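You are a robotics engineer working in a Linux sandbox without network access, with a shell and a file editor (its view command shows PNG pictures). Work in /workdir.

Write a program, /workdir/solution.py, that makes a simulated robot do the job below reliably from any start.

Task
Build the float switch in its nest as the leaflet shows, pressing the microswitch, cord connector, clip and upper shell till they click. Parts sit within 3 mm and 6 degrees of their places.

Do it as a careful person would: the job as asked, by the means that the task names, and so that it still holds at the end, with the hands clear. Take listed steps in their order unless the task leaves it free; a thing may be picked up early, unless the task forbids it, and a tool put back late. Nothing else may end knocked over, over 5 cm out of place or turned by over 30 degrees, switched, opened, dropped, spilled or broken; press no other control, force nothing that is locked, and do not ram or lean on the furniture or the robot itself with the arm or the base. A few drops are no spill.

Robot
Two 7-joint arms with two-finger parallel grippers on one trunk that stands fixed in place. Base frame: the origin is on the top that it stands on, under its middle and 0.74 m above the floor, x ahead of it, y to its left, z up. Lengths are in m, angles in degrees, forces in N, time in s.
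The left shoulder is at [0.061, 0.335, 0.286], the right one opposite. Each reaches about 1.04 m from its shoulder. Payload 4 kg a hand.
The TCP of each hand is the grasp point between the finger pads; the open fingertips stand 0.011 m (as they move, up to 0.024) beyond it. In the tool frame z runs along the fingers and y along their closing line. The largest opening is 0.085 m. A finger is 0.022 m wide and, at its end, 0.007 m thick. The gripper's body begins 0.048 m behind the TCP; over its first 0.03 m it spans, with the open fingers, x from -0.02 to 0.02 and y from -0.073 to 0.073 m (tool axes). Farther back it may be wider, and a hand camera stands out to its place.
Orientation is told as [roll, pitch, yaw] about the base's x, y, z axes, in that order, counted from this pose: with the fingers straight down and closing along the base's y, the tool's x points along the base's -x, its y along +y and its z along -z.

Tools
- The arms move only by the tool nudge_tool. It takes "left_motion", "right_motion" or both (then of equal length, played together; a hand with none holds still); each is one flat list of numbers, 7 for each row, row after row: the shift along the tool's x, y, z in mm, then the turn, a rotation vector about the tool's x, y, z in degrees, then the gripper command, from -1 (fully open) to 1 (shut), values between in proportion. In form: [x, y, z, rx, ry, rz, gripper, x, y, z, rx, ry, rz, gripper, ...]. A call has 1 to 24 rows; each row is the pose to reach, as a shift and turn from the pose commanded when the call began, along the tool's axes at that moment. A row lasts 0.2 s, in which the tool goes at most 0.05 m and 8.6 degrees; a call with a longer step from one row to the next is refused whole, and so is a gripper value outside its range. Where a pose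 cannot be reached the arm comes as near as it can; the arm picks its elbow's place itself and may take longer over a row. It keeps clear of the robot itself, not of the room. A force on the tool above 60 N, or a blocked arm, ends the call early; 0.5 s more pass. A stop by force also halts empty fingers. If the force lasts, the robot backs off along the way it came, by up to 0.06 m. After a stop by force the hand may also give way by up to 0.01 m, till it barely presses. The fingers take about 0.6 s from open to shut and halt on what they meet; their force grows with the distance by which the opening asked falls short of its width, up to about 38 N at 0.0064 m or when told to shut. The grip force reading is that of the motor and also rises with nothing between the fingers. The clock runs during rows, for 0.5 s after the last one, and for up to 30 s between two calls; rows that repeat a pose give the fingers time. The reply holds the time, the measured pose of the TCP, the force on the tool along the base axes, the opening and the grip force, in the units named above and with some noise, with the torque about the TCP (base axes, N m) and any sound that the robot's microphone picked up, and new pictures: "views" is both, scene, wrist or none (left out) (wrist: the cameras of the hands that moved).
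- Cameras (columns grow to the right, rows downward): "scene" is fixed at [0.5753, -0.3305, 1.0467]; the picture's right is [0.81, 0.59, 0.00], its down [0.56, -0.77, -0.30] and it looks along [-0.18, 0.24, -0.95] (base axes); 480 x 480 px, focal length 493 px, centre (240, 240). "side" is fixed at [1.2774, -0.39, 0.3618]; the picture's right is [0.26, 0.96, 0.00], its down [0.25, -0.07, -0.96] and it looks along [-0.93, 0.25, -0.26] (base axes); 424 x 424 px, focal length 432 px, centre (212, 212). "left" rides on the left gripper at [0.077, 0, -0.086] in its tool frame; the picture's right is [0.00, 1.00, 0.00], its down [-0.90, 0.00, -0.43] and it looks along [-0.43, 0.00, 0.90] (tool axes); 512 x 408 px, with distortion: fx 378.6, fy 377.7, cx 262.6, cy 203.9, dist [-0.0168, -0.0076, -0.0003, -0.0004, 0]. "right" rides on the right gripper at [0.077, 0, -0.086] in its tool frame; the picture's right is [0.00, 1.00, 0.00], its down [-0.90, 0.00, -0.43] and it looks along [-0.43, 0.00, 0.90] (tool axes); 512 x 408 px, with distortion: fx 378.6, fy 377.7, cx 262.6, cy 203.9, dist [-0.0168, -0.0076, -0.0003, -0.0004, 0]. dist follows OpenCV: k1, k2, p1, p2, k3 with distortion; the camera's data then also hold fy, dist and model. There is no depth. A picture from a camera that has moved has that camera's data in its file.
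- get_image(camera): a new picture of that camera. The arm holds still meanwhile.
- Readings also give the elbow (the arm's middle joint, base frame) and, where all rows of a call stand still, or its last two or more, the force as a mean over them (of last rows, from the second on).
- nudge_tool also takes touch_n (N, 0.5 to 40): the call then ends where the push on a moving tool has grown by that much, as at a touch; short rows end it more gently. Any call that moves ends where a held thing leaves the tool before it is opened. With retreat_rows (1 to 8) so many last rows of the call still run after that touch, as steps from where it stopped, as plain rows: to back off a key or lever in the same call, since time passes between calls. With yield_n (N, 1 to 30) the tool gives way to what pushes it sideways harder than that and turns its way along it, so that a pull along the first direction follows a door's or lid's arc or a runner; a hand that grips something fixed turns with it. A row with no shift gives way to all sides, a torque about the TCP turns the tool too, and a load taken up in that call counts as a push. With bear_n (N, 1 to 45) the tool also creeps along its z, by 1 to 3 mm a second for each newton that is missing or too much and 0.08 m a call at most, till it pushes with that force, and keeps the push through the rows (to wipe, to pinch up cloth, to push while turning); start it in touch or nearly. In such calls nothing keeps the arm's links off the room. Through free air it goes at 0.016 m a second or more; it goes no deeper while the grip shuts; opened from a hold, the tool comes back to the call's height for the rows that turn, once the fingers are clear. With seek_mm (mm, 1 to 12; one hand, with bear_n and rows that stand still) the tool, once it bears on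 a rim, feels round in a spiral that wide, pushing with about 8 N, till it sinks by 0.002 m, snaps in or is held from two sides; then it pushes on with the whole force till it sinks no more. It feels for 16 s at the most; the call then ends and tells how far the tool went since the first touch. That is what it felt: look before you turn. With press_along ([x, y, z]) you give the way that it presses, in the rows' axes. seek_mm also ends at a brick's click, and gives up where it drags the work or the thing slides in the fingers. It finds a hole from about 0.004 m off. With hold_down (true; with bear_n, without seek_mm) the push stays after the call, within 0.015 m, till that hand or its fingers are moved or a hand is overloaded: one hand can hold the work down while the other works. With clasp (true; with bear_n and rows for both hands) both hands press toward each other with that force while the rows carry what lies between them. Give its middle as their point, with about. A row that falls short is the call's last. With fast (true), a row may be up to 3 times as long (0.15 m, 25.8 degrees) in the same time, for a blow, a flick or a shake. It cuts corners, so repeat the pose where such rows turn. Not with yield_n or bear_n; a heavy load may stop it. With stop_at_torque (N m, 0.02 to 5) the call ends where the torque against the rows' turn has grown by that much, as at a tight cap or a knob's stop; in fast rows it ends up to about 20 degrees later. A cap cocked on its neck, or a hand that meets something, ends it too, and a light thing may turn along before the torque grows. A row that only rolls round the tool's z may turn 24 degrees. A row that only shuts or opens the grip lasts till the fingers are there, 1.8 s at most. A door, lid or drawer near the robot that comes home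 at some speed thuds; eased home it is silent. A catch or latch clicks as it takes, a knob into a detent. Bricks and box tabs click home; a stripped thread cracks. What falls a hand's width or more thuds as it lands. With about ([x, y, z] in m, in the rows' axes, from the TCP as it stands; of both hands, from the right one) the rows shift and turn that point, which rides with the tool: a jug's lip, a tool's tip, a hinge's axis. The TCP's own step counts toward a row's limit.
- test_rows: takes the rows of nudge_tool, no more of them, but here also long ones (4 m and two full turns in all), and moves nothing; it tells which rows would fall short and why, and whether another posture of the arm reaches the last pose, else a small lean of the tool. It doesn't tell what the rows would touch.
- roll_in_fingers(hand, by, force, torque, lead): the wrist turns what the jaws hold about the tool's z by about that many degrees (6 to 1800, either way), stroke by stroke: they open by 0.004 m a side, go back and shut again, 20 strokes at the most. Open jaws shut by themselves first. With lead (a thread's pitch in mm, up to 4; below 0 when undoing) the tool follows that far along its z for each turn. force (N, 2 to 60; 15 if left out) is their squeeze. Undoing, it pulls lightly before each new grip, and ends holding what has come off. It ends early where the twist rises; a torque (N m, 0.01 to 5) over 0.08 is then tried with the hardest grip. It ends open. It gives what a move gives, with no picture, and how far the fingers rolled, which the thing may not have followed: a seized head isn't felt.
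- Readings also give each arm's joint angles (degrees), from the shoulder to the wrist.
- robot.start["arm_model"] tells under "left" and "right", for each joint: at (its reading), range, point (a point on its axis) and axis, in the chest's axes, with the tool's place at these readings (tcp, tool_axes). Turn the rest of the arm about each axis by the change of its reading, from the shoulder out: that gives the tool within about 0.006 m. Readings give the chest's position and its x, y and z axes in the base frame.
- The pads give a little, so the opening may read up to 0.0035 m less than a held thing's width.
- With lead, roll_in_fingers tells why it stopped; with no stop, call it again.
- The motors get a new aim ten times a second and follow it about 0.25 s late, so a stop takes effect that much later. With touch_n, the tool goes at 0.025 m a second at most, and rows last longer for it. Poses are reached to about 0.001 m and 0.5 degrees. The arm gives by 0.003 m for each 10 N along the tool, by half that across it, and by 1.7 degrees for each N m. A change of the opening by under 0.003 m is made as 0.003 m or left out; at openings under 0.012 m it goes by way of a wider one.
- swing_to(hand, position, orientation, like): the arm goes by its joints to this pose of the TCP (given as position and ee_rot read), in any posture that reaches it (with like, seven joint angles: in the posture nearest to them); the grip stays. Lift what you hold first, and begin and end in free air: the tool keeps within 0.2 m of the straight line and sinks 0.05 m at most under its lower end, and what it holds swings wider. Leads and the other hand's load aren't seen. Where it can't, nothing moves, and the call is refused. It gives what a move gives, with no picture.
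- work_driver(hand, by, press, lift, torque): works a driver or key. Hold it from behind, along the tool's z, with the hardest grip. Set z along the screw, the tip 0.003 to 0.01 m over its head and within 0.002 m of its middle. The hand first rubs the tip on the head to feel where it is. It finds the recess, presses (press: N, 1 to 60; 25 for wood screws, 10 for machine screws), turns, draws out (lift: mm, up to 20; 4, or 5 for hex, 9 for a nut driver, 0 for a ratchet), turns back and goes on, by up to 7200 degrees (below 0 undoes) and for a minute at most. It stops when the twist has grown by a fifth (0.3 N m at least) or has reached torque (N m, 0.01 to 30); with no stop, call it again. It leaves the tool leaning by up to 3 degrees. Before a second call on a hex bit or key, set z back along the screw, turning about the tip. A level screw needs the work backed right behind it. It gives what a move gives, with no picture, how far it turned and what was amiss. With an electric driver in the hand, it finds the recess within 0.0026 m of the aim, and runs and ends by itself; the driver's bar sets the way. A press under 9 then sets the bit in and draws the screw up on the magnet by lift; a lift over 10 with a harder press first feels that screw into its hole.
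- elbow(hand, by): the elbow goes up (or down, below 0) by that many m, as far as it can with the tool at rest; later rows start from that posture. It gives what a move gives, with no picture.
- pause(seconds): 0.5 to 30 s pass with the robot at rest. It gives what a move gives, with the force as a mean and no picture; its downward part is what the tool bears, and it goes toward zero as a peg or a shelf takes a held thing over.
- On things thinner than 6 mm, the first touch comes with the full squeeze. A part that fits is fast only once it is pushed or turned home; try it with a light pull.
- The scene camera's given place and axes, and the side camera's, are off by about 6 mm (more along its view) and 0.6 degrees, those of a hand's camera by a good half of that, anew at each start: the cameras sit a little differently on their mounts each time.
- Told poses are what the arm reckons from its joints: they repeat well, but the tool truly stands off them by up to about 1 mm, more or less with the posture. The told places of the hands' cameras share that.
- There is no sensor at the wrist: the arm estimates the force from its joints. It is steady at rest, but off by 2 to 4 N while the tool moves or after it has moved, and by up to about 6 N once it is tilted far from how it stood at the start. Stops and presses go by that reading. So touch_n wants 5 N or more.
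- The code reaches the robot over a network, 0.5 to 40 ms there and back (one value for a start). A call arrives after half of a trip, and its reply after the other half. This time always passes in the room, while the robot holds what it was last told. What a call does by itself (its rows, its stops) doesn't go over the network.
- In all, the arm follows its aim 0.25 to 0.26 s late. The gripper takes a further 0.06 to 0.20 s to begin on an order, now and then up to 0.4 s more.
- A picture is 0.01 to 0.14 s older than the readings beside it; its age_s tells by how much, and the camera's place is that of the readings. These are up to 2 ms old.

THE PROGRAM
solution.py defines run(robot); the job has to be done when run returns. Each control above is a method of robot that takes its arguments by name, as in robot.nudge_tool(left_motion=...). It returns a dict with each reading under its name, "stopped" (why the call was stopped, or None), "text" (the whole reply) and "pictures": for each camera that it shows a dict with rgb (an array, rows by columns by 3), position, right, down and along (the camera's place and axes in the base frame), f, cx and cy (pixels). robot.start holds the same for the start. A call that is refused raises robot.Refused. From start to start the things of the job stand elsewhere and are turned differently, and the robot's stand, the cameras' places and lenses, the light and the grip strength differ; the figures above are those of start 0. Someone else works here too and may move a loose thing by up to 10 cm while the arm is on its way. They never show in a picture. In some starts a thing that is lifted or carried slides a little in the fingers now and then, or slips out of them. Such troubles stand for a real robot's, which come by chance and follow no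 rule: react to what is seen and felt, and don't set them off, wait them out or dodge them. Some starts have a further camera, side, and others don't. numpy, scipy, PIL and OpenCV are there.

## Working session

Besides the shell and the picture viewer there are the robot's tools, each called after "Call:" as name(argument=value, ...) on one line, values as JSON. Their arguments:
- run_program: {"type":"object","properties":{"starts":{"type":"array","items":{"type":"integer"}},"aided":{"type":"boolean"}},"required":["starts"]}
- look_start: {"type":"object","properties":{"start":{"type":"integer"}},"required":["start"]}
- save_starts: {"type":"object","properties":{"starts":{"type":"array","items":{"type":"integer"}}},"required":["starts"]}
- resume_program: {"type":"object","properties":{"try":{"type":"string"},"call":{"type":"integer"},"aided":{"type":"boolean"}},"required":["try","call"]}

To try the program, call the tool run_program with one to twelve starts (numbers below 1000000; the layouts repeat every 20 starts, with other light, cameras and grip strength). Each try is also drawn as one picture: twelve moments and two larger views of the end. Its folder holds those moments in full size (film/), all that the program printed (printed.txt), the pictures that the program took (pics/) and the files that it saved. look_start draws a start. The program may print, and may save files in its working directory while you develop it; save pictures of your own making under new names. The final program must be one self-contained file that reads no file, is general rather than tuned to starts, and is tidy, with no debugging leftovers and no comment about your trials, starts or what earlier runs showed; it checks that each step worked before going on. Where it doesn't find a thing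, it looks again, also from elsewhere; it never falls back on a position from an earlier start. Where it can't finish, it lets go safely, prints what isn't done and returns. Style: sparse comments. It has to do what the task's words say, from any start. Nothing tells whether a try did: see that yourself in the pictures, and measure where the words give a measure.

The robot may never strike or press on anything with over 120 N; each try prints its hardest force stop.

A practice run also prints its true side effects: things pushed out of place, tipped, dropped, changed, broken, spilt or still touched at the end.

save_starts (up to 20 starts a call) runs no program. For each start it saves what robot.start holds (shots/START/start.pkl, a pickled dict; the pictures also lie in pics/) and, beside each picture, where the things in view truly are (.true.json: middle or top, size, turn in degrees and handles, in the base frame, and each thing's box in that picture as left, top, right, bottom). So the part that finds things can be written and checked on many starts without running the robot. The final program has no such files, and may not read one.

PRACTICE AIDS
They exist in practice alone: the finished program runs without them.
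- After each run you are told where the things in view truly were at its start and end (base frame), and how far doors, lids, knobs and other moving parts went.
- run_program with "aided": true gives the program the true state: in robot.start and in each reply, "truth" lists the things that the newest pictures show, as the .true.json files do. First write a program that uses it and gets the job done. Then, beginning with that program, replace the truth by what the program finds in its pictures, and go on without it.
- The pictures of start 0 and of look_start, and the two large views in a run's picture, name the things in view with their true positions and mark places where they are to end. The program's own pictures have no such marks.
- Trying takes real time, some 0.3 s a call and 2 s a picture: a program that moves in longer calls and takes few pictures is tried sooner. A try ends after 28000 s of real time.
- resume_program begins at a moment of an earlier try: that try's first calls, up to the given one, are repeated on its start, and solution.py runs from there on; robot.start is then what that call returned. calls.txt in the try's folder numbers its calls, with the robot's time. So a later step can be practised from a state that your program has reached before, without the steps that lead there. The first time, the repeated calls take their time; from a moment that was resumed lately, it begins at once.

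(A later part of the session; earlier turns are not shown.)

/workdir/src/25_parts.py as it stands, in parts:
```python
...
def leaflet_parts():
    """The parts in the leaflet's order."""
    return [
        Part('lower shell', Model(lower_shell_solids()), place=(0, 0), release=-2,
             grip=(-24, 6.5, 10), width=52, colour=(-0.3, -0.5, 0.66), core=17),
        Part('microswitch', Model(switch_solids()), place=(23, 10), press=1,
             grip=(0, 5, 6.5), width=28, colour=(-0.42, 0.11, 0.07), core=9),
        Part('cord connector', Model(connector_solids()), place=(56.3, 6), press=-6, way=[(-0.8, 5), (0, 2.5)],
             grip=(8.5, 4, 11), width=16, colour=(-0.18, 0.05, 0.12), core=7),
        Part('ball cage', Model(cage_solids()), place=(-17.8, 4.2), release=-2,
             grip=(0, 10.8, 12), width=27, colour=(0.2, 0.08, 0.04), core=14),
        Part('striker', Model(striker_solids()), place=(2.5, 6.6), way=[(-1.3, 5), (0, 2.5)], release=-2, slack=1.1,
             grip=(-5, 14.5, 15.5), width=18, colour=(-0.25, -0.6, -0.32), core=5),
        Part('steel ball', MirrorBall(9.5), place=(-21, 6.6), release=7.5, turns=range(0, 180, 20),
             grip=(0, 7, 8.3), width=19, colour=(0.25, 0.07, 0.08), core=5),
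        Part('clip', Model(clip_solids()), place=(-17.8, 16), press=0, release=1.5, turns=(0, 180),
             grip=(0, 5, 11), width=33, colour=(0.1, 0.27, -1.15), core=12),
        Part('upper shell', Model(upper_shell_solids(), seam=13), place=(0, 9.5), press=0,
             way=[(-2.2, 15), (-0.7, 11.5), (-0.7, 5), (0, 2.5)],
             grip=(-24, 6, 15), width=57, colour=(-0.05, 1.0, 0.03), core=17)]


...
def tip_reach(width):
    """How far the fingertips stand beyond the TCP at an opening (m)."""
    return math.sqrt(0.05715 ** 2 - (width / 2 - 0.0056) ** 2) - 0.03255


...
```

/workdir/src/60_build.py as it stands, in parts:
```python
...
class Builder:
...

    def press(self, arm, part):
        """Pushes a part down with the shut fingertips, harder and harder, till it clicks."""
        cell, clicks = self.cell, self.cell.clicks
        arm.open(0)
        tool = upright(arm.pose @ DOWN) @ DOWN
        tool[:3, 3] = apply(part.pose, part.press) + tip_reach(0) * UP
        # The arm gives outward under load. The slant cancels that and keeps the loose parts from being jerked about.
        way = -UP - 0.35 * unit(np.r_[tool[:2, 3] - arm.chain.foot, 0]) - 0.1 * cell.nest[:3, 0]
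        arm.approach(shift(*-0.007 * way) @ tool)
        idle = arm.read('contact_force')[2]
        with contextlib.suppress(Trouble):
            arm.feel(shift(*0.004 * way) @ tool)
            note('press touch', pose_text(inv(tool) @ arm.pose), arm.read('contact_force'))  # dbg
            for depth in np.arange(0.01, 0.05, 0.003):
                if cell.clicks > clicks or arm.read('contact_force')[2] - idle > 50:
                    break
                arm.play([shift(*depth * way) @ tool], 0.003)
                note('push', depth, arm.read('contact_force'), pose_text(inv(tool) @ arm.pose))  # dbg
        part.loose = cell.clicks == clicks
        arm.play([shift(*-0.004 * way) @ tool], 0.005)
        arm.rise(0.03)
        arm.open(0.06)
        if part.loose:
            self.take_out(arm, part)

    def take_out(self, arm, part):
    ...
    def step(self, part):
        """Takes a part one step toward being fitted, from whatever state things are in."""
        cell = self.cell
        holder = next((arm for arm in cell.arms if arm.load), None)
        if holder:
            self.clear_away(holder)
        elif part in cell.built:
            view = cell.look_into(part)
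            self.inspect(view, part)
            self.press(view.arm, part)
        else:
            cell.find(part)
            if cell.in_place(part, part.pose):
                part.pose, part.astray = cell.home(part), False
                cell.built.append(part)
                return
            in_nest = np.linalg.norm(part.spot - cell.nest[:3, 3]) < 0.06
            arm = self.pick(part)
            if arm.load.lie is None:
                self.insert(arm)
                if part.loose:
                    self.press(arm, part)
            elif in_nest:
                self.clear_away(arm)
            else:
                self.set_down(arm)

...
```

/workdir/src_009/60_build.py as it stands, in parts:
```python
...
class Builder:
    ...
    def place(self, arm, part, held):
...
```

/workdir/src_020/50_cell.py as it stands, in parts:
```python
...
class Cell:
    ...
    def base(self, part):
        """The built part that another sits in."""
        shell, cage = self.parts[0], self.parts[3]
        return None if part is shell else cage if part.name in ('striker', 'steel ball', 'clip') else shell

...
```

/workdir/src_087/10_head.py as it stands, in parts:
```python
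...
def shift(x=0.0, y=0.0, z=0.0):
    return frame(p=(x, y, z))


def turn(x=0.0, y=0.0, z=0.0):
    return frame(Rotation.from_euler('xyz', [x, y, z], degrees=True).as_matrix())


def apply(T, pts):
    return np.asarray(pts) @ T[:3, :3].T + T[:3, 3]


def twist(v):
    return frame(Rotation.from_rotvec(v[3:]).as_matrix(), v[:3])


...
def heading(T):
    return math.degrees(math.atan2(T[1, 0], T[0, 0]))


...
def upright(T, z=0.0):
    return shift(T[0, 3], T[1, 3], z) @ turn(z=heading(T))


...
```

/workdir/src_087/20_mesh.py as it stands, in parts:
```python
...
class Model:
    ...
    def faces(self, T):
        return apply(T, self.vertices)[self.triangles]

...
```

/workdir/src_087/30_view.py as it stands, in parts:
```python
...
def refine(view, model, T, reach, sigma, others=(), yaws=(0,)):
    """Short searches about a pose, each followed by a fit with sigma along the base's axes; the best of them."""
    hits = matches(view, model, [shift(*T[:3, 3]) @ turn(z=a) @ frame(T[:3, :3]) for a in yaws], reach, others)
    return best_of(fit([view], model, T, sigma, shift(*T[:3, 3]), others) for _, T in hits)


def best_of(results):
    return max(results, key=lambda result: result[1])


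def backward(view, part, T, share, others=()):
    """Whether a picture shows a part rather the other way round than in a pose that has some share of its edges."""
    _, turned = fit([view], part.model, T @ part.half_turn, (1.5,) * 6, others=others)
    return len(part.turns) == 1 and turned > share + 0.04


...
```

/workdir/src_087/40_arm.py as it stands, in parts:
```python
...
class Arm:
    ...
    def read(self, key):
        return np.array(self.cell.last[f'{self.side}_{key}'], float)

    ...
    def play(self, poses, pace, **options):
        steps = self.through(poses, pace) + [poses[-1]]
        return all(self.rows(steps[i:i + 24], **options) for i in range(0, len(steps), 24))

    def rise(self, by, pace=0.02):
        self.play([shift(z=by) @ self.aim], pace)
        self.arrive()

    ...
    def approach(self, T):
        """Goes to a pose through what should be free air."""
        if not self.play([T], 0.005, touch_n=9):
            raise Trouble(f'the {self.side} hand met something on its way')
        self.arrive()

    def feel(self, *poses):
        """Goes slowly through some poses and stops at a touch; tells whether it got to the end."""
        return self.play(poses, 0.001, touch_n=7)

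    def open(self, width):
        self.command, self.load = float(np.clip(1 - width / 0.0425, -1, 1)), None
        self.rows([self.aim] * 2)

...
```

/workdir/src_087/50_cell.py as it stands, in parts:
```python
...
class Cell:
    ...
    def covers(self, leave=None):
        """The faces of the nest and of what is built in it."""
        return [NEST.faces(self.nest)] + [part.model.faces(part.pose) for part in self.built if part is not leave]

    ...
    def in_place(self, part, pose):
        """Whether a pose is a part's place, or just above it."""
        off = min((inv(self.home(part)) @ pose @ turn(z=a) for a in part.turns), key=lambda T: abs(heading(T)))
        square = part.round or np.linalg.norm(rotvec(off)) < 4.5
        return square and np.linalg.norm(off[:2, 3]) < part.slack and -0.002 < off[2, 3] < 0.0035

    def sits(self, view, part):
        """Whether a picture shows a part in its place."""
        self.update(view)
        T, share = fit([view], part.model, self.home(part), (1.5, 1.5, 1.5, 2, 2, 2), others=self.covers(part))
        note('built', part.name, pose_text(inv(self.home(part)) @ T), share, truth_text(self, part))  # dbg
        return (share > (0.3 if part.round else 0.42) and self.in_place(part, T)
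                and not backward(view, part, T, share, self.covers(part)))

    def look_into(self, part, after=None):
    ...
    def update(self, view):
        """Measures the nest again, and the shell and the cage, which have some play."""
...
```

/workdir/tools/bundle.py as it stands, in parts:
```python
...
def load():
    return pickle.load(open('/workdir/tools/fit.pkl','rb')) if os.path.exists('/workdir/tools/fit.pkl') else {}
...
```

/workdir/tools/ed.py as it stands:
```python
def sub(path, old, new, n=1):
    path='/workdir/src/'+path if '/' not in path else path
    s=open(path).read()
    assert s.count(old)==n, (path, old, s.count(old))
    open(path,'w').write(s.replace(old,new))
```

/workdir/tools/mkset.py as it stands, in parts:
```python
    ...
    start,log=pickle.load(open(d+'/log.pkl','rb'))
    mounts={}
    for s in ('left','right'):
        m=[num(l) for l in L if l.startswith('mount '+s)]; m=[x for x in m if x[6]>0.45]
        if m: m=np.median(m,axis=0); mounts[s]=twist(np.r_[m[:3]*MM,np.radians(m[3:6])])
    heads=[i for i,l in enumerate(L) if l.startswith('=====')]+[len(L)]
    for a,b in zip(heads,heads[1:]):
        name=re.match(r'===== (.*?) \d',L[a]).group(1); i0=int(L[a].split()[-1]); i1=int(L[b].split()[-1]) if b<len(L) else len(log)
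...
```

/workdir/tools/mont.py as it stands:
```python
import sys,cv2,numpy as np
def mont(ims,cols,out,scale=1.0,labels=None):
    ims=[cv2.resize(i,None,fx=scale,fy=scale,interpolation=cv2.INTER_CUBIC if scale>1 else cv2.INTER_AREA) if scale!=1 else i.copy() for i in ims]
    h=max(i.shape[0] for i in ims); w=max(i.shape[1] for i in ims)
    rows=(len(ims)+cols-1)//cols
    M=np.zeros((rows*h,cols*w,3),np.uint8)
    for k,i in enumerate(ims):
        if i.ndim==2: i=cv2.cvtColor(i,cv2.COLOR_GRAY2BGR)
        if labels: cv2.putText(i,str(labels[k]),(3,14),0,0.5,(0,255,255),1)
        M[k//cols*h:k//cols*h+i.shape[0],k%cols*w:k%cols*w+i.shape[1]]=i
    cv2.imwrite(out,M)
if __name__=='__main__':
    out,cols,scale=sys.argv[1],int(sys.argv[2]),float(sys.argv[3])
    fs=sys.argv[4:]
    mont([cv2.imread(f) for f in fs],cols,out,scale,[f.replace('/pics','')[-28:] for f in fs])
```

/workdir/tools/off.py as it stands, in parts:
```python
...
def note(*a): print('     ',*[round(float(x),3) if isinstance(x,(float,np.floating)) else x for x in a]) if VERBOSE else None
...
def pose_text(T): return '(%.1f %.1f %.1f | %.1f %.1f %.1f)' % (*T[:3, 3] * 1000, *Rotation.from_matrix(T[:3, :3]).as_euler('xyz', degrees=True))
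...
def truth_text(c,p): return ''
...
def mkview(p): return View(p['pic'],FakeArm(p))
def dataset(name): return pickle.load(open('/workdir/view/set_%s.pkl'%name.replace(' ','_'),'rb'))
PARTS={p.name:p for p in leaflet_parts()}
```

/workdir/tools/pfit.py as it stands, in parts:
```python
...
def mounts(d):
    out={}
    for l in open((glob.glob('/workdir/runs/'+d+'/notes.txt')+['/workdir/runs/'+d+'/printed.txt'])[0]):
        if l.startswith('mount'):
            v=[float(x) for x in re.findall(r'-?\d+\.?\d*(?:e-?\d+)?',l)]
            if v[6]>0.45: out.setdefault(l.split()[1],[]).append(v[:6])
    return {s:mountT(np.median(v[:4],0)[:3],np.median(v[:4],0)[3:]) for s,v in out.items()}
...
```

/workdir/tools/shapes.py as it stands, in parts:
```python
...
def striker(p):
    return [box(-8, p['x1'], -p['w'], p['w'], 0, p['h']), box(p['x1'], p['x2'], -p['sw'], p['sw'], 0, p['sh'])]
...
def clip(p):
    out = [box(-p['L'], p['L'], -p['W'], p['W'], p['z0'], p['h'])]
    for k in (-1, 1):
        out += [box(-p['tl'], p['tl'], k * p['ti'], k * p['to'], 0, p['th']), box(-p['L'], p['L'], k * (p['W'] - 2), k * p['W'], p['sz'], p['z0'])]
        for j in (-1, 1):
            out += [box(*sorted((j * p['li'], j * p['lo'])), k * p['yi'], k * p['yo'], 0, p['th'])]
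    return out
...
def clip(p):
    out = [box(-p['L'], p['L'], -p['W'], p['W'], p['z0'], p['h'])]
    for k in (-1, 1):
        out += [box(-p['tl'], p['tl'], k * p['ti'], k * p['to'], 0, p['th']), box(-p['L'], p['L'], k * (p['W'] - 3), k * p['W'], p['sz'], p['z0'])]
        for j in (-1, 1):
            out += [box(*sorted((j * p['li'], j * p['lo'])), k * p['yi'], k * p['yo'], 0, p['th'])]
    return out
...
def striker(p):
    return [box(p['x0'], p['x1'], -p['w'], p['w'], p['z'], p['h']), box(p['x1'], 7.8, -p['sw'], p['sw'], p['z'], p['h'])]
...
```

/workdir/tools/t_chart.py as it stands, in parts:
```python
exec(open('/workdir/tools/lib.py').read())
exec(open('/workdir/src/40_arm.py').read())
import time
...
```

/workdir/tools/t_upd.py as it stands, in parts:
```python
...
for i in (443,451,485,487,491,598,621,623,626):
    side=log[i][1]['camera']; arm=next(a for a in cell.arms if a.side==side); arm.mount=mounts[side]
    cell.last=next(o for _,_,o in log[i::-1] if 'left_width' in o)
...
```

View /tmp/m.png

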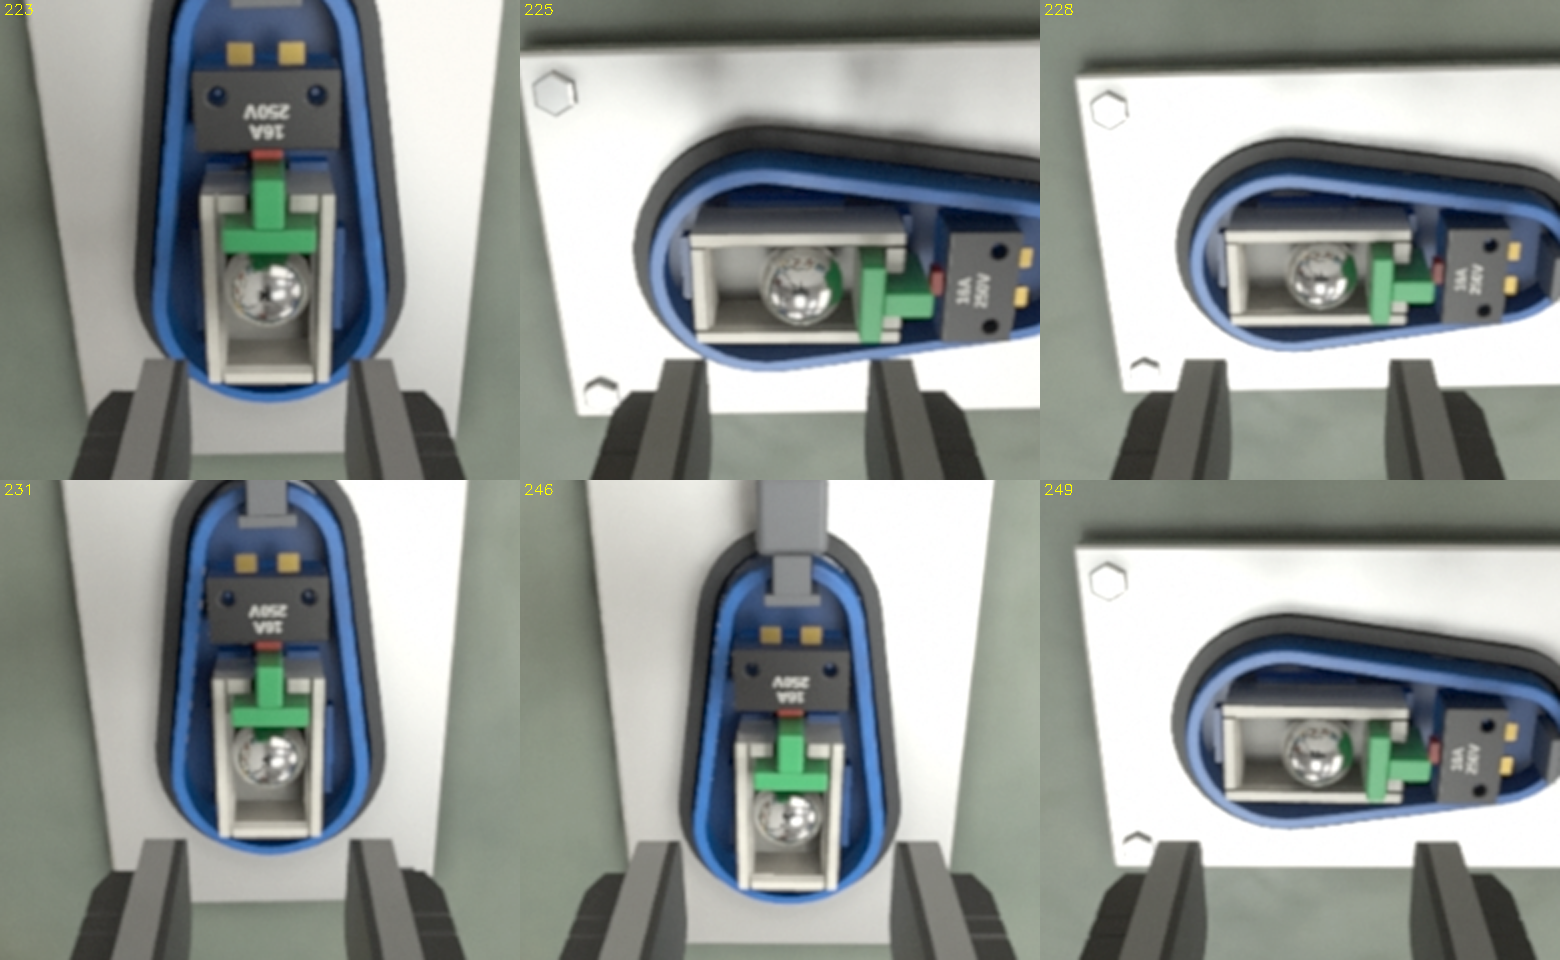

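```bash
cd /workdir && cat > tools/ballset.py <<'E'
# pictures of the ball in the cage, with nest and cage fitted
import sys,re
exec(open('/workdir/tools/off.py').read())
VERBOSE=False
out=[]
for b in sys.argv[1:]:
  for d in sorted(glob.glob('/workdir/runs/%s_*'%b)):
    try: L=open(d+'/notes.txt').read().splitlines()
    except: continue
    start,log=pickle.load(open(d+'/log.pkl','rb'))
    marks=[(l[6:].rsplit(' ',2)[0],int(l.split()[-1])) for l in L if l.startswith('=====')]
    a=[n for p,n in marks if p=='steel ball']; e=[n for p,n in marks if p=='clip']+[len(log)]
    if not a: continue
    nest=[l for l in L if l.startswith('nest (')][-1]; v=[float(x) for x in re.findall(r'-?\d+\.\d+',nest.split(')')[0])]
    nest=shift(v[0]*MM,v[1]*MM)@turn(z=v[5])
    built=[l for l in L if l.startswith('built steel ball')]
    last=None; dropped=False; n=0
    for i in range(a[0],e[0]):
        k,args,o=log[i]
        if 'left_width' in o: last=o
        if k!='get_image' or args['camera']=='scene': continue
        side=args['camera']; p=np.array(last[side+'_position']); w=last[side+'_width']
        if np.linalg.norm(p[:2]-nest[:2,3])<0.07 and w>0.023 and p[2]<0.14:
            view=mkview(dict(width=w,mount=np.eye(4),side=side,pic=o['pictures'][side]))
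            N,share=refine(view,NEST,nest,0.008,(1.5,1.5,1.5,0.05,0.05,0.5),yaws=(-1,0,1))
            cage=PARTS['ball cage']; others=[NEST.faces(N)]+[PARTS[q].model.faces(N@SEAT@PARTS[q].place) for q in ('lower shell','microswitch','striker')]
            C,cs=fit([view],cage.model,N@SEAT@cage.place,(1,1,0.1,0.05,0.05,0.7),others=others)
            t={t['name']:t for t in o.get('truth') or []}
            true=apply(inv(nest),t['steel ball']['centre'])[0]-apply(inv(nest),t['ball cage']['centre'])[0] if 'steel ball' in t and 'ball cage' in t else None
            out.append(dict(run=d.split('/')[-1],call=i+1,width=w,mount=np.eye(4),side=side,pic=o['pictures'][side],nest=N,cage=C,true=true,built=built[n] if n<len(built) else ''))
            n+=1
            print(out[-1]['run'],i+1,round(share,2),round(cs,2),true,out[-1]['built'][16:60],flush=True)
            if n>=8: break
pickle.dump(out,open('/workdir/view/set_cageball.pkl','wb'))
E
python3 tools/ballset.py 040 041 043 046 056 064 070 087 > /tmp/bs.txt; wc -l /tmp/bs.txt; tail -40 /tmp/bs.txt
```

```text
108 /tmp/bs.txt
064_start163 180 0.56 0.81 None  (0.2 -0.3 -0.1 | -1.3 -0.2 0.4) 0.691 
064_start164 191 0.51 0.56 None  (0.0 0.1 0.1 | -0.9 0.4 -0.3) 0.662 
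064_start165 229 0.46 0.39 None  (-0.1 0.1 0.6 | -0.9 -0.1 0.2) 0.67 
064_start166 221 0.52 0.58 None  (-0.4 0.3 -0.1 | -0.5 0.4 -0.1) 0.66 
064_start167 248 0.41 0.55 None  (0.2 0.2 0.2 | -0.0 -0.1 0.0) 0.627 
064_start168 179 0.32 0.45 None  (0.2 0.3 0.4 | -0.6 -0.0 0.1) 0.608 
064_start169 245 0.35 0.49 None  (-0.3 0.0 -0.2 | -0.8 0.6 -0.2) 0.656 
064_start170 183 0.41 0.69 None  (-0.4 0.4 0.3 | -0.4 -0.2 -0.1) 0.705 
064_start171 205 0.53 0.66 None  (0.2 -0.2 -0.1 | -0.6 0.4 -0.2) 0.686 
070_start172 279 0.37 0.46 None  (-0.2 0.0 0.5 | -0.1 -0.3 0.1) 0.553 
070_start173 180 0.29 0.34 None  (-0.8 -0.0 -0.1 | -0.7 0.3 -0.2) 0.678 
070_start174 191 0.55 0.69 None  (0.1 0.3 0.6 | -0.2 -0.2 0.0) 0.631 
070_start175 239 0.3 0.43 None  (-0.0 -0.5 0.2 | -0.6 -0.3 -0.2) 0.688 
070_start176 261 0.56 0.77 None  (0.1 -0.5 -0.3 | -0.9 0.7 -0.3) 0.719 
070_start177 183 0.62 0.84 None  (0.5 0.0 0.1 | -0.7 -0.1 0.2) 0.685 
070_start178 174 0.39 0.38 None  (0.2 0.1 0.3 | -0.5 -0.2 0.1) 0.663 
070_start179 206 0.62 0.83 None  (-0.3 0.1 0.6 | -0.6 -0.0 0.1) 0.703 
070_start180 180 0.54 0.76 None  (-0.4 0.2 0.1 | -1.0 -0.1 -0.2) 0.743 
070_start181 187 0.38 0.6 None  (0.1 -0.1 -0.4 | -0.6 -0.6 0.1) 0.494 
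070_start182 179 0.37 0.34 None  (0.2 0.2 0.2 | -0.7 -0.3 0.2) 0.652 
070_start183 182 0.25 0.34 None  (0.0 -0.1 0.4 | -1.0 -0.0 0.2) 0.64 
087_start184 290 0.51 0.63 -0.0030000000000000027  (-0.1 0.1 0.2 | -1.2 -0.1 -0.3) 0.676 TRUE 
087_start185 286 0.42 0.59 -0.00282842712474618  (0.2 -0.3 0.0 | 0.1 0.1 -0.0) 0.115 TRUE c(
087_start186 183 0.38 0.62 -0.0040000000000000036  (-0.7 -0.2 0.3 | -0.5 0.5 0.2) 0.666 TRUE c
087_start187 217 0.4 0.53 -0.003000000000000006  (0.2 0.2 0.1 | -0.2 0.1 -0.1) 0.63 TRUE c(-
087_start188 203 0.62 0.84 -0.0030000000000000027  (0.1 -0.1 0.2 | -1.1 -0.3 0.3) 0.715 TRUE c
087_start189 184 0.51 0.73 -0.0030000000000000027  (0.2 0.0 0.3 | -0.7 0.2 -0.2) 0.728 TRUE c(
087_start190 182 0.59 0.74 -0.0030000000000000027  (0.2 -0.1 0.2 | -0.7 -0.0 -0.2) 0.747 TRUE 
087_start191 185 0.62 0.83 -0.0030000000000000027  (-0.3 -0.3 0.2 | -0.8 -0.4 0.2) 0.685 TRUE 
087_start192 179 0.39 0.32 -0.002999958876742287  (-0.2 0.1 0.3 | -0.5 -0.3 -0.1) 0.727 TRUE 
087_start193 182 0.23 0.32 -0.003999993907653154  (-0.3 -0.0 -0.4 | -0.5 0.8 -0.2) 0.629 TRUE
087_start194 223 0.35 0.51 0.0009999862922474567  (-0.0 0.0 -0.1 | 0.0 -0.1 -0.0) 0.29 TRUE c
087_start194 225 0.39 0.48 0.0009999862922474567  (0.1 0.2 -0.1 | -0.0 0.1 -0.0) 0.171 TRUE c
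087_start194 228 0.44 0.59 0.0009999862922474567  (-0.1 0.3 -0.2 | -0.1 -0.0 0.0) 0.237 TRUE 
087_start194 230 0.55 0.6 0.0009999862922474567  (-0.2 -0.6 -0.0 | 0.1 0.2 0.0) 0.324 TRUE c
087_start194 231 0.55 0.62 0.0009999862922474567  (-0.3 -0.1 -0.0 | 0.1 -0.0 -0.0) 0.249 TRUE
087_start194 233 0.4 0.48 0.0009999862922474567  (-0.0 -0.2 0.0 | 0.2 0.0 -0.0) 0.295 TRUE c
087_start194 236 0.55 0.65 0.0009999862922474567  (-0.0 0.5 -0.2 | -0.2 0.0 -0.0) 0.232 TRUE 
087_start194 238 0.54 0.63 0.0009999862922474567  (-0.0 -0.4 -0.1 | 0.3 -0.1 -0.0) 0.32 TRUE 
087_start195 240 0.61 0.74 -0.003534294387485093  (0.1 -0.3 0.1 | 0.1 0.0 0.0) 0.045 TRUE c(1
```

```bash
cd /workdir && python3 - <<'E'
exec(open('tools/ed.py').read())
f='tools/ballset.py'
sub(f,"    last=None; dropped","""    mounts={}
    for side in ('left','right'):
        rows=[[float(x) for x in re.findall(r'-?\\d+\\.\\d*(?:e-?\\d+)?',l)] for l in L if l.startswith('mount '+side)]
        rows=[r[:6] for r in rows if r[6]>0.45][:4]
        if rows: m=np.median(rows,axis=0); mounts[side]=twist(np.r_[m[:3]*MM,np.radians(m[3:])])
    last=None; dropped""")
s=open(f).read().replace("mount=np.eye(4)","mount=mounts[side]").replace("(1.5,1.5,1.5,0.05,0.05,0.5),yaws","(1.5,1.5,1.5,0.05,0.05,0.5),[PARTS['lower shell'].model.faces(nest@SEAT)],yaws").replace("n>=8","n>=14")
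open(f,'w').write(s)
E
python3 tools/ballset.py 040 041 043 046 056 064 070 087 > /tmp/bs.txt; wc -l /tmp/bs.txt; tail -22 /tmp/bs.txt
cat > /tmp/prof.py <<'E'
exec(open('/workdir/tools/off.py').read())
VERBOSE=False
ball=PARTS['steel ball']; cage=PARTS['ball cage']
for c in dataset('cageball'):
    view=mkview(c); base=c['cage']@inv(cage.place)
    others=[cage.model.faces(c['cage'])]+[PARTS[q].model.faces(base@PARTS[q].place) for q in ('lower shell','striker')]
    home=base@ball.place
    res=[fit([view],ball.model,home@shift(x*MM),(1,0.5,0.3,0.01,0.01,0.01),others=others) for x in range(-7,9)]
    res=sorted([(s,(inv(home)@T)[:3,3]/MM) for T,s in res],key=lambda r:-r[0])
    second=next((r for r in res if abs(r[1][0]-res[0][1][0])>1.2))
    print(c['run'],c['call'],'best %.2f'%res[0][0],res[0][1].round(1),'second %.2f'%second[0],second[1][0].round(1),'true',None if c['true'] is None else round(c['true']/MM+3.2,1),c['built'][16:34],c['built'].split(')')[-1][:6])
E
python3 /tmp/prof.py
```

```text
120 /tmp/bs.txt
087_start187 217 0.67 0.66 -0.003000000000000006  (0.2 0.2 0.1 | -0.2 0.1 -0.1) 0.63 TRUE c(-
087_start188 203 0.85 0.84 -0.0030000000000000027  (0.1 -0.1 0.2 | -1.1 -0.3 0.3) 0.715 TRUE c
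087_start189 184 0.7 0.73 -0.0030000000000000027  (0.2 0.0 0.3 | -0.7 0.2 -0.2) 0.728 TRUE c(
087_start190 182 0.74 0.74 -0.0030000000000000027  (0.2 -0.1 0.2 | -0.7 -0.0 -0.2) 0.747 TRUE 
087_start191 185 0.83 0.83 -0.0030000000000000027  (-0.3 -0.3 0.2 | -0.8 -0.4 0.2) 0.685 TRUE 
087_start192 179 0.72 0.74 -0.002999958876742287  (-0.2 0.1 0.3 | -0.5 -0.3 -0.1) 0.727 TRUE 
087_start193 182 0.67 0.53 -0.003999993907653154  (-0.3 -0.0 -0.4 | -0.5 0.8 -0.2) 0.629 TRUE
087_start194 223 0.72 0.65 0.0009999862922474567  (-0.0 0.0 -0.1 | 0.0 -0.1 -0.0) 0.29 TRUE c
087_start194 225 0.63 0.64 0.0009999862922474567  (0.1 0.2 -0.1 | -0.0 0.1 -0.0) 0.171 TRUE c
087_start194 228 0.64 0.64 0.0009999862922474567  (-0.1 0.3 -0.2 | -0.1 -0.0 0.0) 0.237 TRUE 
087_start194 230 0.68 0.63 0.0009999862922474567  (-0.2 -0.6 -0.0 | 0.1 0.2 0.0) 0.324 TRUE c
087_start194 231 0.73 0.64 0.0009999862922474567  (-0.3 -0.1 -0.0 | 0.1 -0.0 -0.0) 0.249 TRUE
087_start194 233 0.62 0.63 0.0009999862922474567  (-0.0 -0.2 0.0 | 0.2 0.0 -0.0) 0.295 TRUE c
087_start194 236 0.72 0.67 0.0009999862922474567  (-0.0 0.5 -0.2 | -0.2 0.0 -0.0) 0.232 TRUE 
087_start194 238 0.72 0.65 0.0009999862922474567  (-0.0 -0.4 -0.1 | 0.3 -0.1 -0.0) 0.32 TRUE 
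087_start194 240 0.66 0.63 0.0009999862922474567  (0.1 0.1 -0.1 | -0.0 0.1 -0.0) 0.229 TRUE c
087_start194 246 0.72 0.61 0.0009999862922474567  (-0.1 -0.4 0.0 | 0.1 -0.0 -0.0) 0.309 TRUE 
087_start194 248 0.61 0.65 0.0009999862922474567  (-0.1 0.1 -0.0 | -0.2 -0.1 0.0) 0.187 TRUE 
087_start194 249 0.61 0.62 0.0009999862922474567  (-0.1 -0.4 -0.1 | 0.4 -0.1 -0.0) 0.366 TRUE
087_start194 251 0.69 0.64 0.0009999862922474567  (-0.1 -0.1 0.0 | -0.1 -0.1 0.0) 0.2 TRUE c(
087_start194 252 0.69 0.64 0.0009999862922474567  (-0.0 -0.4 -0.2 | 0.2 -0.1 -0.0) 0.293 TRUE
087_start195 240 0.73 0.73 -0.003534294387485093  (0.1 -0.3 0.1 | 0.1 0.0 0.0) 0.045 TRUE c(1
040_start100 177 best 0.69 [0.1 0.  0. ] second 0.46 -1.5 true None  (0.1 0.0 0.1 | -0  0.699
040_start101 190 best 0.75 [ 1.2 -0.1  0. ] second 0.46 -0.7 true None  (0.7 -0.1 0.0 | -  0.594
040_start102 175 best 0.69 [-0.5 -0.2  0. ] second 0.47 1.1 true None  (-0.4 -0.4 0.2 |   0.711
040_start105 291 best 0.65 [ 0.5  0.  -0. ] second 0.46 2.8 true None  (0.4 -0.1 -0.3 |   0.657
040_start85 250 best 0.66 [0.7 0.4 0.1] second 0.51 -1.0 true None  (0.6 0.4 0.1 | -0  0.653
040_start92 184 best 0.71 [0.5 0.1 0. ] second 0.47 -0.8 true None  (0.4 0.1 0.5 | -0  0.714
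040_start93 177 best 0.73 [ 0.4  0.  -0. ] second 0.51 -0.9 true None  (0.3 -0.2 0.3 | -  0.749
040_start94 186 best 0.64 [ 1.  -0.2 -0. ] second 0.38 -0.6 true None  (0.5 -0.3 0.1 | -  0.415
040_start95 264 best 0.70 [-1.  -0.1  0. ] second 0.45 -2.7 true None  (-0.6 -0.2 -0.4 |  0.671
040_start97 200 best 0.61 [0.7 0.4 0. ] second 0.45 2.9 true None  (0.4 0.3 -0.0 | -  0.634
040_start98 235 best 0.66 [-0.7  0.1  0. ] second 0.42 -2.1 true None  (-0.6 0.1 -0.2 |   0.631
040_start99 200 best 0.68 [-0.1 -0.1  0. ] second 0.49 2.6 true None  (-0.0 -0.3 0.2 |   0.69 
041_start103 192 best 0.61 [0.9 0.2 0. ] second 0.49 3.5 true None  (0.4 0.0 -0.6 | -  0.58 
041_start104 176 best 0.67 [-0.2 -0.   0. ] second 0.51 -2.0 true None  (-0.0 -0.1 0.4 |   0.672
041_start105 203 best 0.63 [-0.6  0.1 -0. ] second 0.49 -2.1 true None  (-0.3 -0.1 0.5 |   0.644
041_start106 180 best 0.62 [-0.8 -0.   0. ] second 0.41 1.1 true None  (-0.4 -0.2 0.5 |   0.64 
041_start107 196 best 0.71 [ 0.3 -0.1  0. ] second 0.49 -1.8 true None  (0.3 -0.2 0.0 | -  0.73 
041_start109 189 best 0.68 [0.  0.1 0. ] second 0.49 2.7 true None  (0.2 -0.1 0.3 | -  0.701
041_start110 185 best 0.65 [-1.2  0.4  0. ] second 0.45 0.8 true None  (-0.4 -0.1 0.0 |   0.469
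041_start111 192 best 0.59 [ 0.2  0.2 -0. ] second 0.45 -1.1 true None  (0.2 0.2 0.1 | -0  0.597
041_start112 176 best 0.67 [0.4 0.2 0. ] second 0.41 -0.8 true None  (0.4 0.1 0.2 | -0  0.681
041_start113 206 best 0.64 [ 1.7 -0.1  0. ] second 0.45 4.0 true None  (0.0 -0.0 -0.1 |   0.42 
041_start98 173 best 0.57 [ 1.4  0.2 -0. ] second 0.44 0.0 true None  (-0.1 -0.3 -0.0 |  0.438
043_start108 180 best 0.55 [-0.3 -0.1  0. ] second 0.41 2.0 true None  (-0.1 -0.4 0.6 |   0.569
043_start114 184 best 0.71 [0.4 0.1 0. ] second 0.47 1.8 true None  (0.3 0.1 0.2 | -0  0.72 
043_start115 242 best 0.72 [-0.  0.  0.] second 0.47 -1.5 true None  (-0.0 -0.1 0.4 |   0.736
043_start118 171 best 0.64 [-0.1  0.1  0. ] second 0.45 1.9 true None  (0.2 -0.0 0.5 | -  0.663
043_start119 187 best 0.61 [-0.  -0.2  0. ] second 0.50 1.9 true None  (-0.0 -0.4 0.3 |   0.629
043_start120 177 best 0.74 [0.2 0.1 0. ] second 0.52 1.7 true None  (0.2 0.0 0.3 | -0  0.751
043_start121 180 best 0.69 [-0.3  0.   0. ] second 0.52 -1.9 true None  (-0.2 -0.0 0.4 |   0.682
043_start122 184 best 0.69 [-0.2 -0.3  0. ] second 0.47 1.1 true None  (-0.1 -0.4 0.4 |   0.695
043_start123 179 best 0.61 [ 0.  -0.2  0. ] second 0.43 1.8 true None  (0.1 -0.3 0.2 | -  0.629
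043_start124 178 best 0.63 [-0.5  0.1  0. ] second 0.46 -2.0 true None  (-0.2 0.0 0.7 | -  0.638
043_start125 226 best 0.70 [-0.4  0.2 -0. ] second 0.53 -1.8 true None  (-0.1 -0.3 0.2 |   0.151
046_start126 210 best 0.62 [-0.   0.1  0. ] second 0.46 2.7 true None  (0.2 -0.0 0.3 | -  0.645
046_start127 190 best 0.69 [ 0.1 -0.  -0. ] second 0.47 -1.7 true None  (0.1 -0.2 -0.1 |   0.717
046_start128 175 best 0.62 [-0.9  0.2  0. ] second 0.49 1.8 true None  (-0.7 0.0 0.0 | -  0.556
046_start129 177 best 0.64 [ 0.4  0.2 -0. ] second 0.42 -1.1 true None  (0.2 0.1 0.1 | -0  0.647
046_start130 186 best 0.17 [-1.9 -0.1  0. ] second 0.12 -4.7 true None  (-0.2 -0.1 -0.1 |  0.131
046_start130 213 best 0.16 [1.3 0.1 0. ] second 0.15 2.8 true None  (-0.2 0.1 -0.1 |   0.123
046_start130 253 best 0.31 [-1.7 -0.2 -0. ] second 0.26 -0.3 true None  (-0.3 -0.2 0.2 |   0.252
046_start130 255 best 0.20 [ 8.  -0.1  0. ] second 0.15 5.1 true None  (0.1 0.1 -0.1 | -  0.247
046_start130 311 best 0.27 [ 0.1  0.  -0. ] second 0.27 2.4 true None  (-0.1 -0.2 0.2 |   0.123
046_start130 313 best 0.20 [ 7. -0.  0.] second 0.17 5.0 true None  (-0.0 0.1 0.0 | -  0.212
046_start130 342 best 0.24 [2.9 0.  0. ] second 0.22 0.9 true None  (0.2 -0.3 -0.1 |   0.237
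046_start130 344 best 0.19 [-7.5 -0.1  0. ] second 0.19 6.5 true None  (-0.3 0.5 0.2 | -  0.194
046_start130 410 best 0.25 [ 0.2 -0.1 -0. ] second 0.24 2.7 true None  (-0.0 -0.3 0.1 |   0.166
046_start130 412 best 0.18 [6.2 0.1 0. ] second 0.17 -7.1 true None  (0.0 -0.4 -0.0 |   0.185
046_start130 470 best 0.24 [-1.5 -0.  -0. ] second 0.20 3.3 true None  (0.1 -0.4 -0.0 |   0.225
046_start130 508 best 0.25 [2.9 0.  0. ] second 0.22 -0.9 true None  (0.1 -0.3 0.2 | 0  0.111
046_start130 510 best 0.17 [ 4.  -0.1 -0. ] second 0.15 5.9 true None  
046_start130 568 best 0.26 [2.8 0.1 0. ] second 0.23 -2.0 true None  
046_start131 192 best 0.66 [-0.1  0.3  0. ] second 0.46 1.9 true None  (-0.0 0.2 0.2 | -  0.678
046_start132 179 best 0.62 [-0.2  0.3  0. ] second 0.47 1.2 true None  (-0.1 0.3 0.2 | -  0.635
046_start133 183 best 0.75 [ 0.2 -0.   0. ] second 0.49 -1.7 true None  (0.2 -0.2 0.1 | -  0.759
046_start134 222 best 0.67 [-0.7 -0.2  0. ] second 0.47 0.9 true None  (-0.5 -0.3 0.5 |   0.679
046_start135 245 best 0.66 [ 0.2 -0.1  0. ] second 0.40 -4.3 true None  (0.1 -0.2 0.2 | -  0.663
046_start137 181 best 0.64 [-0.2  0.2  0. ] second 0.44 -1.7 true None  (-0.1 0.1 0.3 | -  0.65 
046_start138 171 best 0.59 [-0.   0.5  0. ] second 0.47 2.7 true None  (0.1 0.4 0.5 | -0  0.615
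056_start139 209 best 0.64 [-0.1  0.2  0. ] second 0.48 1.9 true None  (0.1 0.1 0.3 | -0  0.661
056_start140 182 best 0.59 [ 1.1 -0.   0. ] second 0.43 2.8 true None  (0.1 0.1 -0.3 | 0  0.394
056_start141 190 best 0.59 [-0.7  0.3  0. ] second 0.45 -2.5 true None  (-0.3 0.1 0.5 | -  0.589
056_start142 174 best 0.57 [-0.1 -0.2  0. ] second 0.41 1.9 true None  (-0.0 -0.4 0.3 |   0.592
056_start143 191 best 0.64 [-0.2  0.1  0. ] second 0.47 2.1 true None  (0.1 -0.0 0.5 | -  0.669
056_start144 167 best 0.69 [0.2 0.  0. ] second 0.47 1.7 true None  (0.2 -0.2 -0.0 |   0.715
056_start145 226 best 0.66 [-0.   0.1  0. ] second 0.49 -1.7 true None  (0.0 -0.0 0.0 | 0  0.0 
056_start146 175 best 0.68 [-0.3  0.1  0. ] second 0.50 1.8 true None  (-0.1 -0.1 0.2 |   0.7 
056_start147 198 best 0.72 [-0.3  0.1  0. ] second 0.53 1.1 true None  (-0.2 0.1 0.1 | -  0.722
056_start148 180 best 0.66 [-0.4  0.   0. ] second 0.45 4.1 true None  (-0.2 -0.2 0.2 |   0.693
056_start149 182 best 0.69 [ 0.3  0.5 -0. ] second 0.51 1.9 true None  (0.2 0.4 0.4 | -0  0.696
056_start150 207 best 0.59 [0.1 0.2 0. ] second 0.47 2.1 true None  (0.2 0.0 0.4 | -0  0.612
064_start157 270 best 0.68 [-1.  -0.3  0. ] second 0.44 0.7 true None  (-0.6 -0.3 0.2 |   0.571
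064_start161 187 best 0.63 [ 0.4  0.3 -0. ] second 0.39 -1.5 true None  (0.1 0.2 0.2 | -0  0.645
064_start162 178 best 0.71 [-0.1 -0.3  0. ] second 0.47 4.5 true None  (-0.0 -0.5 0.2 |   0.732
064_start163 180 best 0.67 [ 0.2 -0.  -0. ] second 0.52 3.0 true None  (0.2 -0.3 -0.1 |   0.691
064_start164 191 best 0.64 [-0.1  0.3  0. ] second 0.41 -1.7 true None  (0.0 0.1 0.1 | -0  0.662
064_start165 229 best 0.64 [-0.4  0.2  0. ] second 0.50 -2.0 true None  (-0.1 0.1 0.6 | -  0.67 
064_start166 221 best 0.65 [-0.3  0.3 -0. ] second 0.42 -1.9 true None  (-0.4 0.3 -0.1 |   0.66 
064_start167 248 best 0.63 [0.2 0.2 0. ] second 0.40 1.8 true None  (0.2 0.2 0.2 | -0  0.627
064_start168 179 best 0.59 [0.1 0.4 0. ] second 0.42 2.0 true None  (0.2 0.3 0.4 | -0  0.608
064_start169 245 best 0.66 [-0.3  0.1 -0. ] second 0.41 -1.9 true None  (-0.3 0.0 -0.2 |   0.656
064_start170 183 best 0.68 [-0.3  0.4  0. ] second 0.43 1.0 true None  (-0.4 0.4 0.3 | -  0.705
064_start171 205 best 0.68 [ 0.1 -0.1 -0. ] second 0.44 -1.7 true None  (0.2 -0.2 -0.1 |   0.686
070_start172 279 best 0.55 [-0.8  0.2 -0. ] second 0.48 -2.0 true None  (-0.2 0.0 0.5 | -  0.553
070_start173 180 best 0.76 [-1.   0.1  0. ] second 0.50 -2.5 true None  (-0.8 -0.0 -0.1 |  0.678
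070_start174 191 best 0.62 [-0.2  0.3  0. ] second 0.47 -1.7 true None  (0.1 0.3 0.6 | -0  0.631
070_start175 239 best 0.67 [ 0.  -0.3 -0. ] second 0.48 -1.6 true None  (-0.0 -0.5 0.2 |   0.688
070_start176 261 best 0.70 [-0.1 -0.3 -0. ] second 0.47 -1.8 true None  (0.1 -0.5 -0.3 |   0.719
070_start177 183 best 0.68 [0.6 0.2 0. ] second 0.47 1.9 true None  (0.5 0.0 0.1 | -0  0.685
070_start178 174 best 0.65 [0.  0.2 0. ] second 0.48 -1.5 true None  (0.2 0.1 0.3 | -0  0.663
070_start179 206 best 0.70 [-0.5  0.1  0.1] second 0.50 -2.0 true None  (-0.3 0.1 0.6 | -  0.703
070_start180 180 best 0.72 [-0.5  0.3  0. ] second 0.50 0.9 true None  (-0.4 0.2 0.1 | -  0.743
070_start181 187 best 0.52 [ 0.7 -0.   0. ] second 0.41 -0.7 true None  (0.1 -0.1 -0.4 |   0.494
070_start182 179 best 0.63 [0.1 0.3 0. ] second 0.42 -1.6 true None  (0.2 0.2 0.2 | -0  0.652
070_start183 182 best 0.59 [-0.1  0.1  0. ] second 0.40 2.1 true None  (0.0 -0.1 0.4 | -  0.64 
087_start184 290 best 0.65 [-0.2  0.3 -0. ] second 0.41 -1.7 true 0.2  (-0.1 0.1 0.2 | -  yaw -
087_start185 286 best 0.55 [-0.2  0.1  0. ] second 0.41 1.8 true 0.4  (0.2 -0.3 0.0 | 0  yaw -
087_start186 183 best 0.66 [-0.9 -0.1  0. ] second 0.47 1.8 true -0.8  (-0.7 -0.2 0.3 |   yaw -
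087_start187 217 best 0.64 [0.1 0.2 0. ] second 0.41 -1.3 true 0.2  (0.2 0.2 0.1 | -0  yaw 1
087_start188 203 best 0.69 [-0.1  0.1  0. ] second 0.51 2.8 true 0.2  (0.1 -0.1 0.2 | -  yaw -
087_start189 184 best 0.71 [0.3 0.1 0. ] second 0.48 1.8 true 0.2  (0.2 0.0 0.3 | -0  yaw 7
087_start190 182 best 0.74 [0.3 0.  0. ] second 0.45 -1.5 true 0.2  (0.2 -0.1 0.2 | -  yaw 1
087_start191 185 best 0.68 [-0.5 -0.1 -0. ] second 0.51 1.0 true 0.2  (-0.3 -0.3 0.2 |   yaw -
087_start192 179 best 0.72 [-0.3  0.2  0. ] second 0.50 -1.9 true 0.2  (-0.2 0.1 0.3 | -  yaw -
087_start193 182 best 0.63 [-0.8  0.   0. ] second 0.41 -2.6 true -0.8  (-0.3 -0.0 -0.4 |  yaw 5
087_start194 223 best 0.57 [3.7 0.2 0. ] second 0.44 5.7 true 4.2  (-0.0 0.0 -0.1 |   yaw -
087_start194 225 best 0.52 [ 4.  -0.2  0. ] second 0.41 6.0 true 4.2  (0.1 0.2 -0.1 | -  yaw -
087_start194 228 best 0.56 [ 3.9 -0.   0. ] second 0.45 6.1 true 4.2  (-0.1 0.3 -0.2 |   yaw -
087_start194 230 best 0.61 [3.7 0.3 0. ] second 0.45 5.1 true 4.2  (-0.2 -0.6 -0.0 |  yaw -
087_start194 231 best 0.61 [3.7 0.2 0. ] second 0.44 5.7 true 4.2  (-0.3 -0.1 -0.0 |  yaw -
087_start194 233 best 0.52 [ 4.  -0.2  0.1] second 0.38 6.1 true 4.2  (-0.0 -0.2 0.0 |   yaw -
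087_start194 236 best 0.63 [3.7 0.3 0. ] second 0.45 5.7 true 4.2  (-0.0 0.5 -0.2 |   yaw -
087_start194 238 best 0.62 [3.7 0.2 0. ] second 0.43 5.7 true 4.2  (-0.0 -0.4 -0.1 |  yaw -
087_start194 240 best 0.62 [3.6 0.2 0. ] second 0.45 5.8 true 4.2  (0.1 0.1 -0.1 | -  yaw -
087_start194 246 best 0.64 [ 3.3  0.3 -0. ] second 0.41 1.3 true 4.2  (-0.1 -0.4 0.0 |   yaw -
087_start194 248 best 0.56 [ 4.1 -0.1  0. ] second 0.46 6.2 true 4.2  (-0.1 0.1 -0.0 |   yaw -
087_start194 249 best 0.57 [4.1 0.  0. ] second 0.46 6.2 true 4.2  (-0.1 -0.4 -0.1 |  yaw -
087_start194 251 best 0.60 [3.7 0.2 0. ] second 0.44 5.8 true 4.2  (-0.1 -0.1 0.0 |   yaw -
087_start194 252 best 0.59 [ 3.5  0.2 -0. ] second 0.45 5.7 true 4.2  (-0.0 -0.4 -0.2 |  yaw -
087_start195 240 best 0.72 [0.1 0.2 0. ] second 0.46 -1.4 true -0.3  (0.1 -0.3 0.1 | 0  yaw -
```

```bash
cd /workdir && python3 - <<'E'
exec(open('tools/ed.py').read())
f='src/50_cell.py'
sub(f,'''        """Whether a picture shows a part in its place."""
        self.update(view)
        T, share = fit([view], part.model, self.home(part), (1.5, 1.5, 1.5, 2, 2, 2), others=self.covers(part))
        note('built', part.name, pose_text(inv(self.home(part)) @ T), share, truth_text(self, part))  # dbg
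        return (share > (0.3 if part.round else 0.42) and self.in_place(part, T)
                and not backward(view, part, T, share, self.covers(part)))
''','''        """Whether a picture shows a part in its place; the ball may lie anywhere along the cage, but is then loose."""
        self.update(view)
        home, others = self.home(part), self.covers(part)
        if part.round:
            sigma = (1, 0.5, 0.3, 0.01, 0.01, 0.01)
            part.pose, share = best_of(fit([view], part.model, home @ shift(x * MM), sigma, others=others)
                                       for x in range(-7, 9))
            note('built', part.name, pose_text(inv(home) @ part.pose), share, truth_text(self, part))  # dbg
            part.loose = not (share > 0.42 and self.in_place(part, part.pose))
            return share > 0.42
        T, share = fit([view], part.model, home, (1.5, 1.5, 1.5, 2, 2, 2), others=others)
        note('built', part.name, pose_text(inv(home) @ T), share, truth_text(self, part))  # dbg
        return share > 0.42 and self.in_place(part, T) and not backward(view, part, T, share, others)
''')
f='src/25_parts.py'
sub(f,"release=7.5, turns=range(0, 180, 20),","release=7.5, slack=1.3, turns=range(0, 180, 20),")
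f='src/60_build.py'
sub(f,'''    def press(self, arm, part):
        """Pushes a part down with the shut fingertips, harder and harder, till it clicks."""
        cell, clicks = self.cell, self.cell.clicks
        arm.open(0)
        tool = upright(arm.pose @ DOWN) @ DOWN
        tool[:3, 3] = apply(part.pose, part.press) + tip_reach(0) * UP
''','''    def finish(self, arm, part):
        if part.loose:
            arm.open(0)
            (self.roll if part.round else self.press)(arm, part)

    def roll(self, arm, part):
        """Rolls the ball toward its place under the fingertips, which go twice as far and keep off the striker."""
        home = self.cell.home(part)
        at = (inv(home) @ part.pose)[0, 3]
        by = np.clip(-at, -0.004, 0.004)
        tool = arm.fingertips_at(apply(home, (min(at - by / 2, 0.0045), 0, part.model.high[2])))
        arm.approach(shift(z=0.004) @ tool)
        arm.feel(shift(z=-0.002) @ tool)
        note('roll', at / MM, pose_text(inv(tool) @ arm.pose), arm.read('contact_force'))  # dbg
        arm.play([shift(*2 * by * home[:3, 0]) @ arm.aim], 0.0005)
        arm.rise(0.005, pace=0.0005)
        arm.rise(0.03)
        arm.open(0.06)

    def press(self, arm, part):
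        """Pushes a part down with the fingertips, harder and harder, till it clicks."""
        cell, clicks = self.cell, self.cell.clicks
        tool = arm.fingertips_at(apply(part.pose, part.press))
''')
sub(f,"            self.press(view.arm, part)\n","            self.finish(view.arm, part)\n")
sub(f,'''                if part.loose:
                    self.press(arm, part)
''','''                self.finish(arm, part)
''')
f='src/40_arm.py'
sub(f,'''    def open(self, width):
''','''    def fingertips_at(self, point):
        """The pose, headed as now, in which the shut fingers point straight down at a point and touch it."""
        return shift(*point + tip_reach(0) * UP) @ turn(z=heading(self.pose @ DOWN)) @ DOWN

    def open(self, width):
''')
E
awk 'length>120 && !/# dbg/' src/*.py
echo "REPLAY=('087_start194',223)" > tools/x1.py; python3 tools/build.py tools/x1.py
```

```text
2026 lines
```

Call:
resume_program(try="087_start194", call=223, aided=true)

```text
start 194: the program ran to its end; ended at 588 s after 114 calls; force stops 0; side effects: none; picture: runs/093_start194/film.png
truly, at the start (base frame, m): lower shell middle [0.333, -0.12, 0.009], turned 136.0 degrees; ball cage middle [0.175, -0.073, 0.008], turned -61.0 degrees; striker middle [0.651, 0.001, 0.01], turned 92.0 degrees; steel ball middle [0.726, -0.235, 0.01], turned -139.0 degrees; microswitch middle [0.539, -0.152, 0.005], turned -144.0 degrees; cord connector middle [0.526, -0.218, 0.008], turned 38.0 degrees; cage clip middle [0.375, 0.062, 0.008], turned 57.0 degrees; upper shell middle [0.754, -0.021, 0.014], turned 97.0 degrees; leaflet middle [0.472, 0.294, 0.133], turned -6.0 degrees
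truly, at the end (base frame, m): lower shell middle [0.502, -0.05, 0.017], turned 0.0 degrees; ball cage middle [0.485, -0.05, 0.02], turned 0.0 degrees; striker middle [0.505, -0.05, 0.025], turned 0.0 degrees; steel ball middle [0.481, -0.05, 0.024], turned -132.0 degrees; microswitch middle [0.524, -0.05, 0.023], turned 0.0 degrees; cord connector middle [0.56, -0.05, 0.022], turned 0.0 degrees; cage clip middle [0.485, -0.05, 0.032], turned 0.0 degrees; upper shell middle [0.502, -0.05, 0.032], turned -1.0 degrees
Trouble: the cord connector slipped out of the fingers
Trouble: the upper shell slipped out of the fingers
The float switch is built.
END sim time 588.0 calls 337 real 241
```

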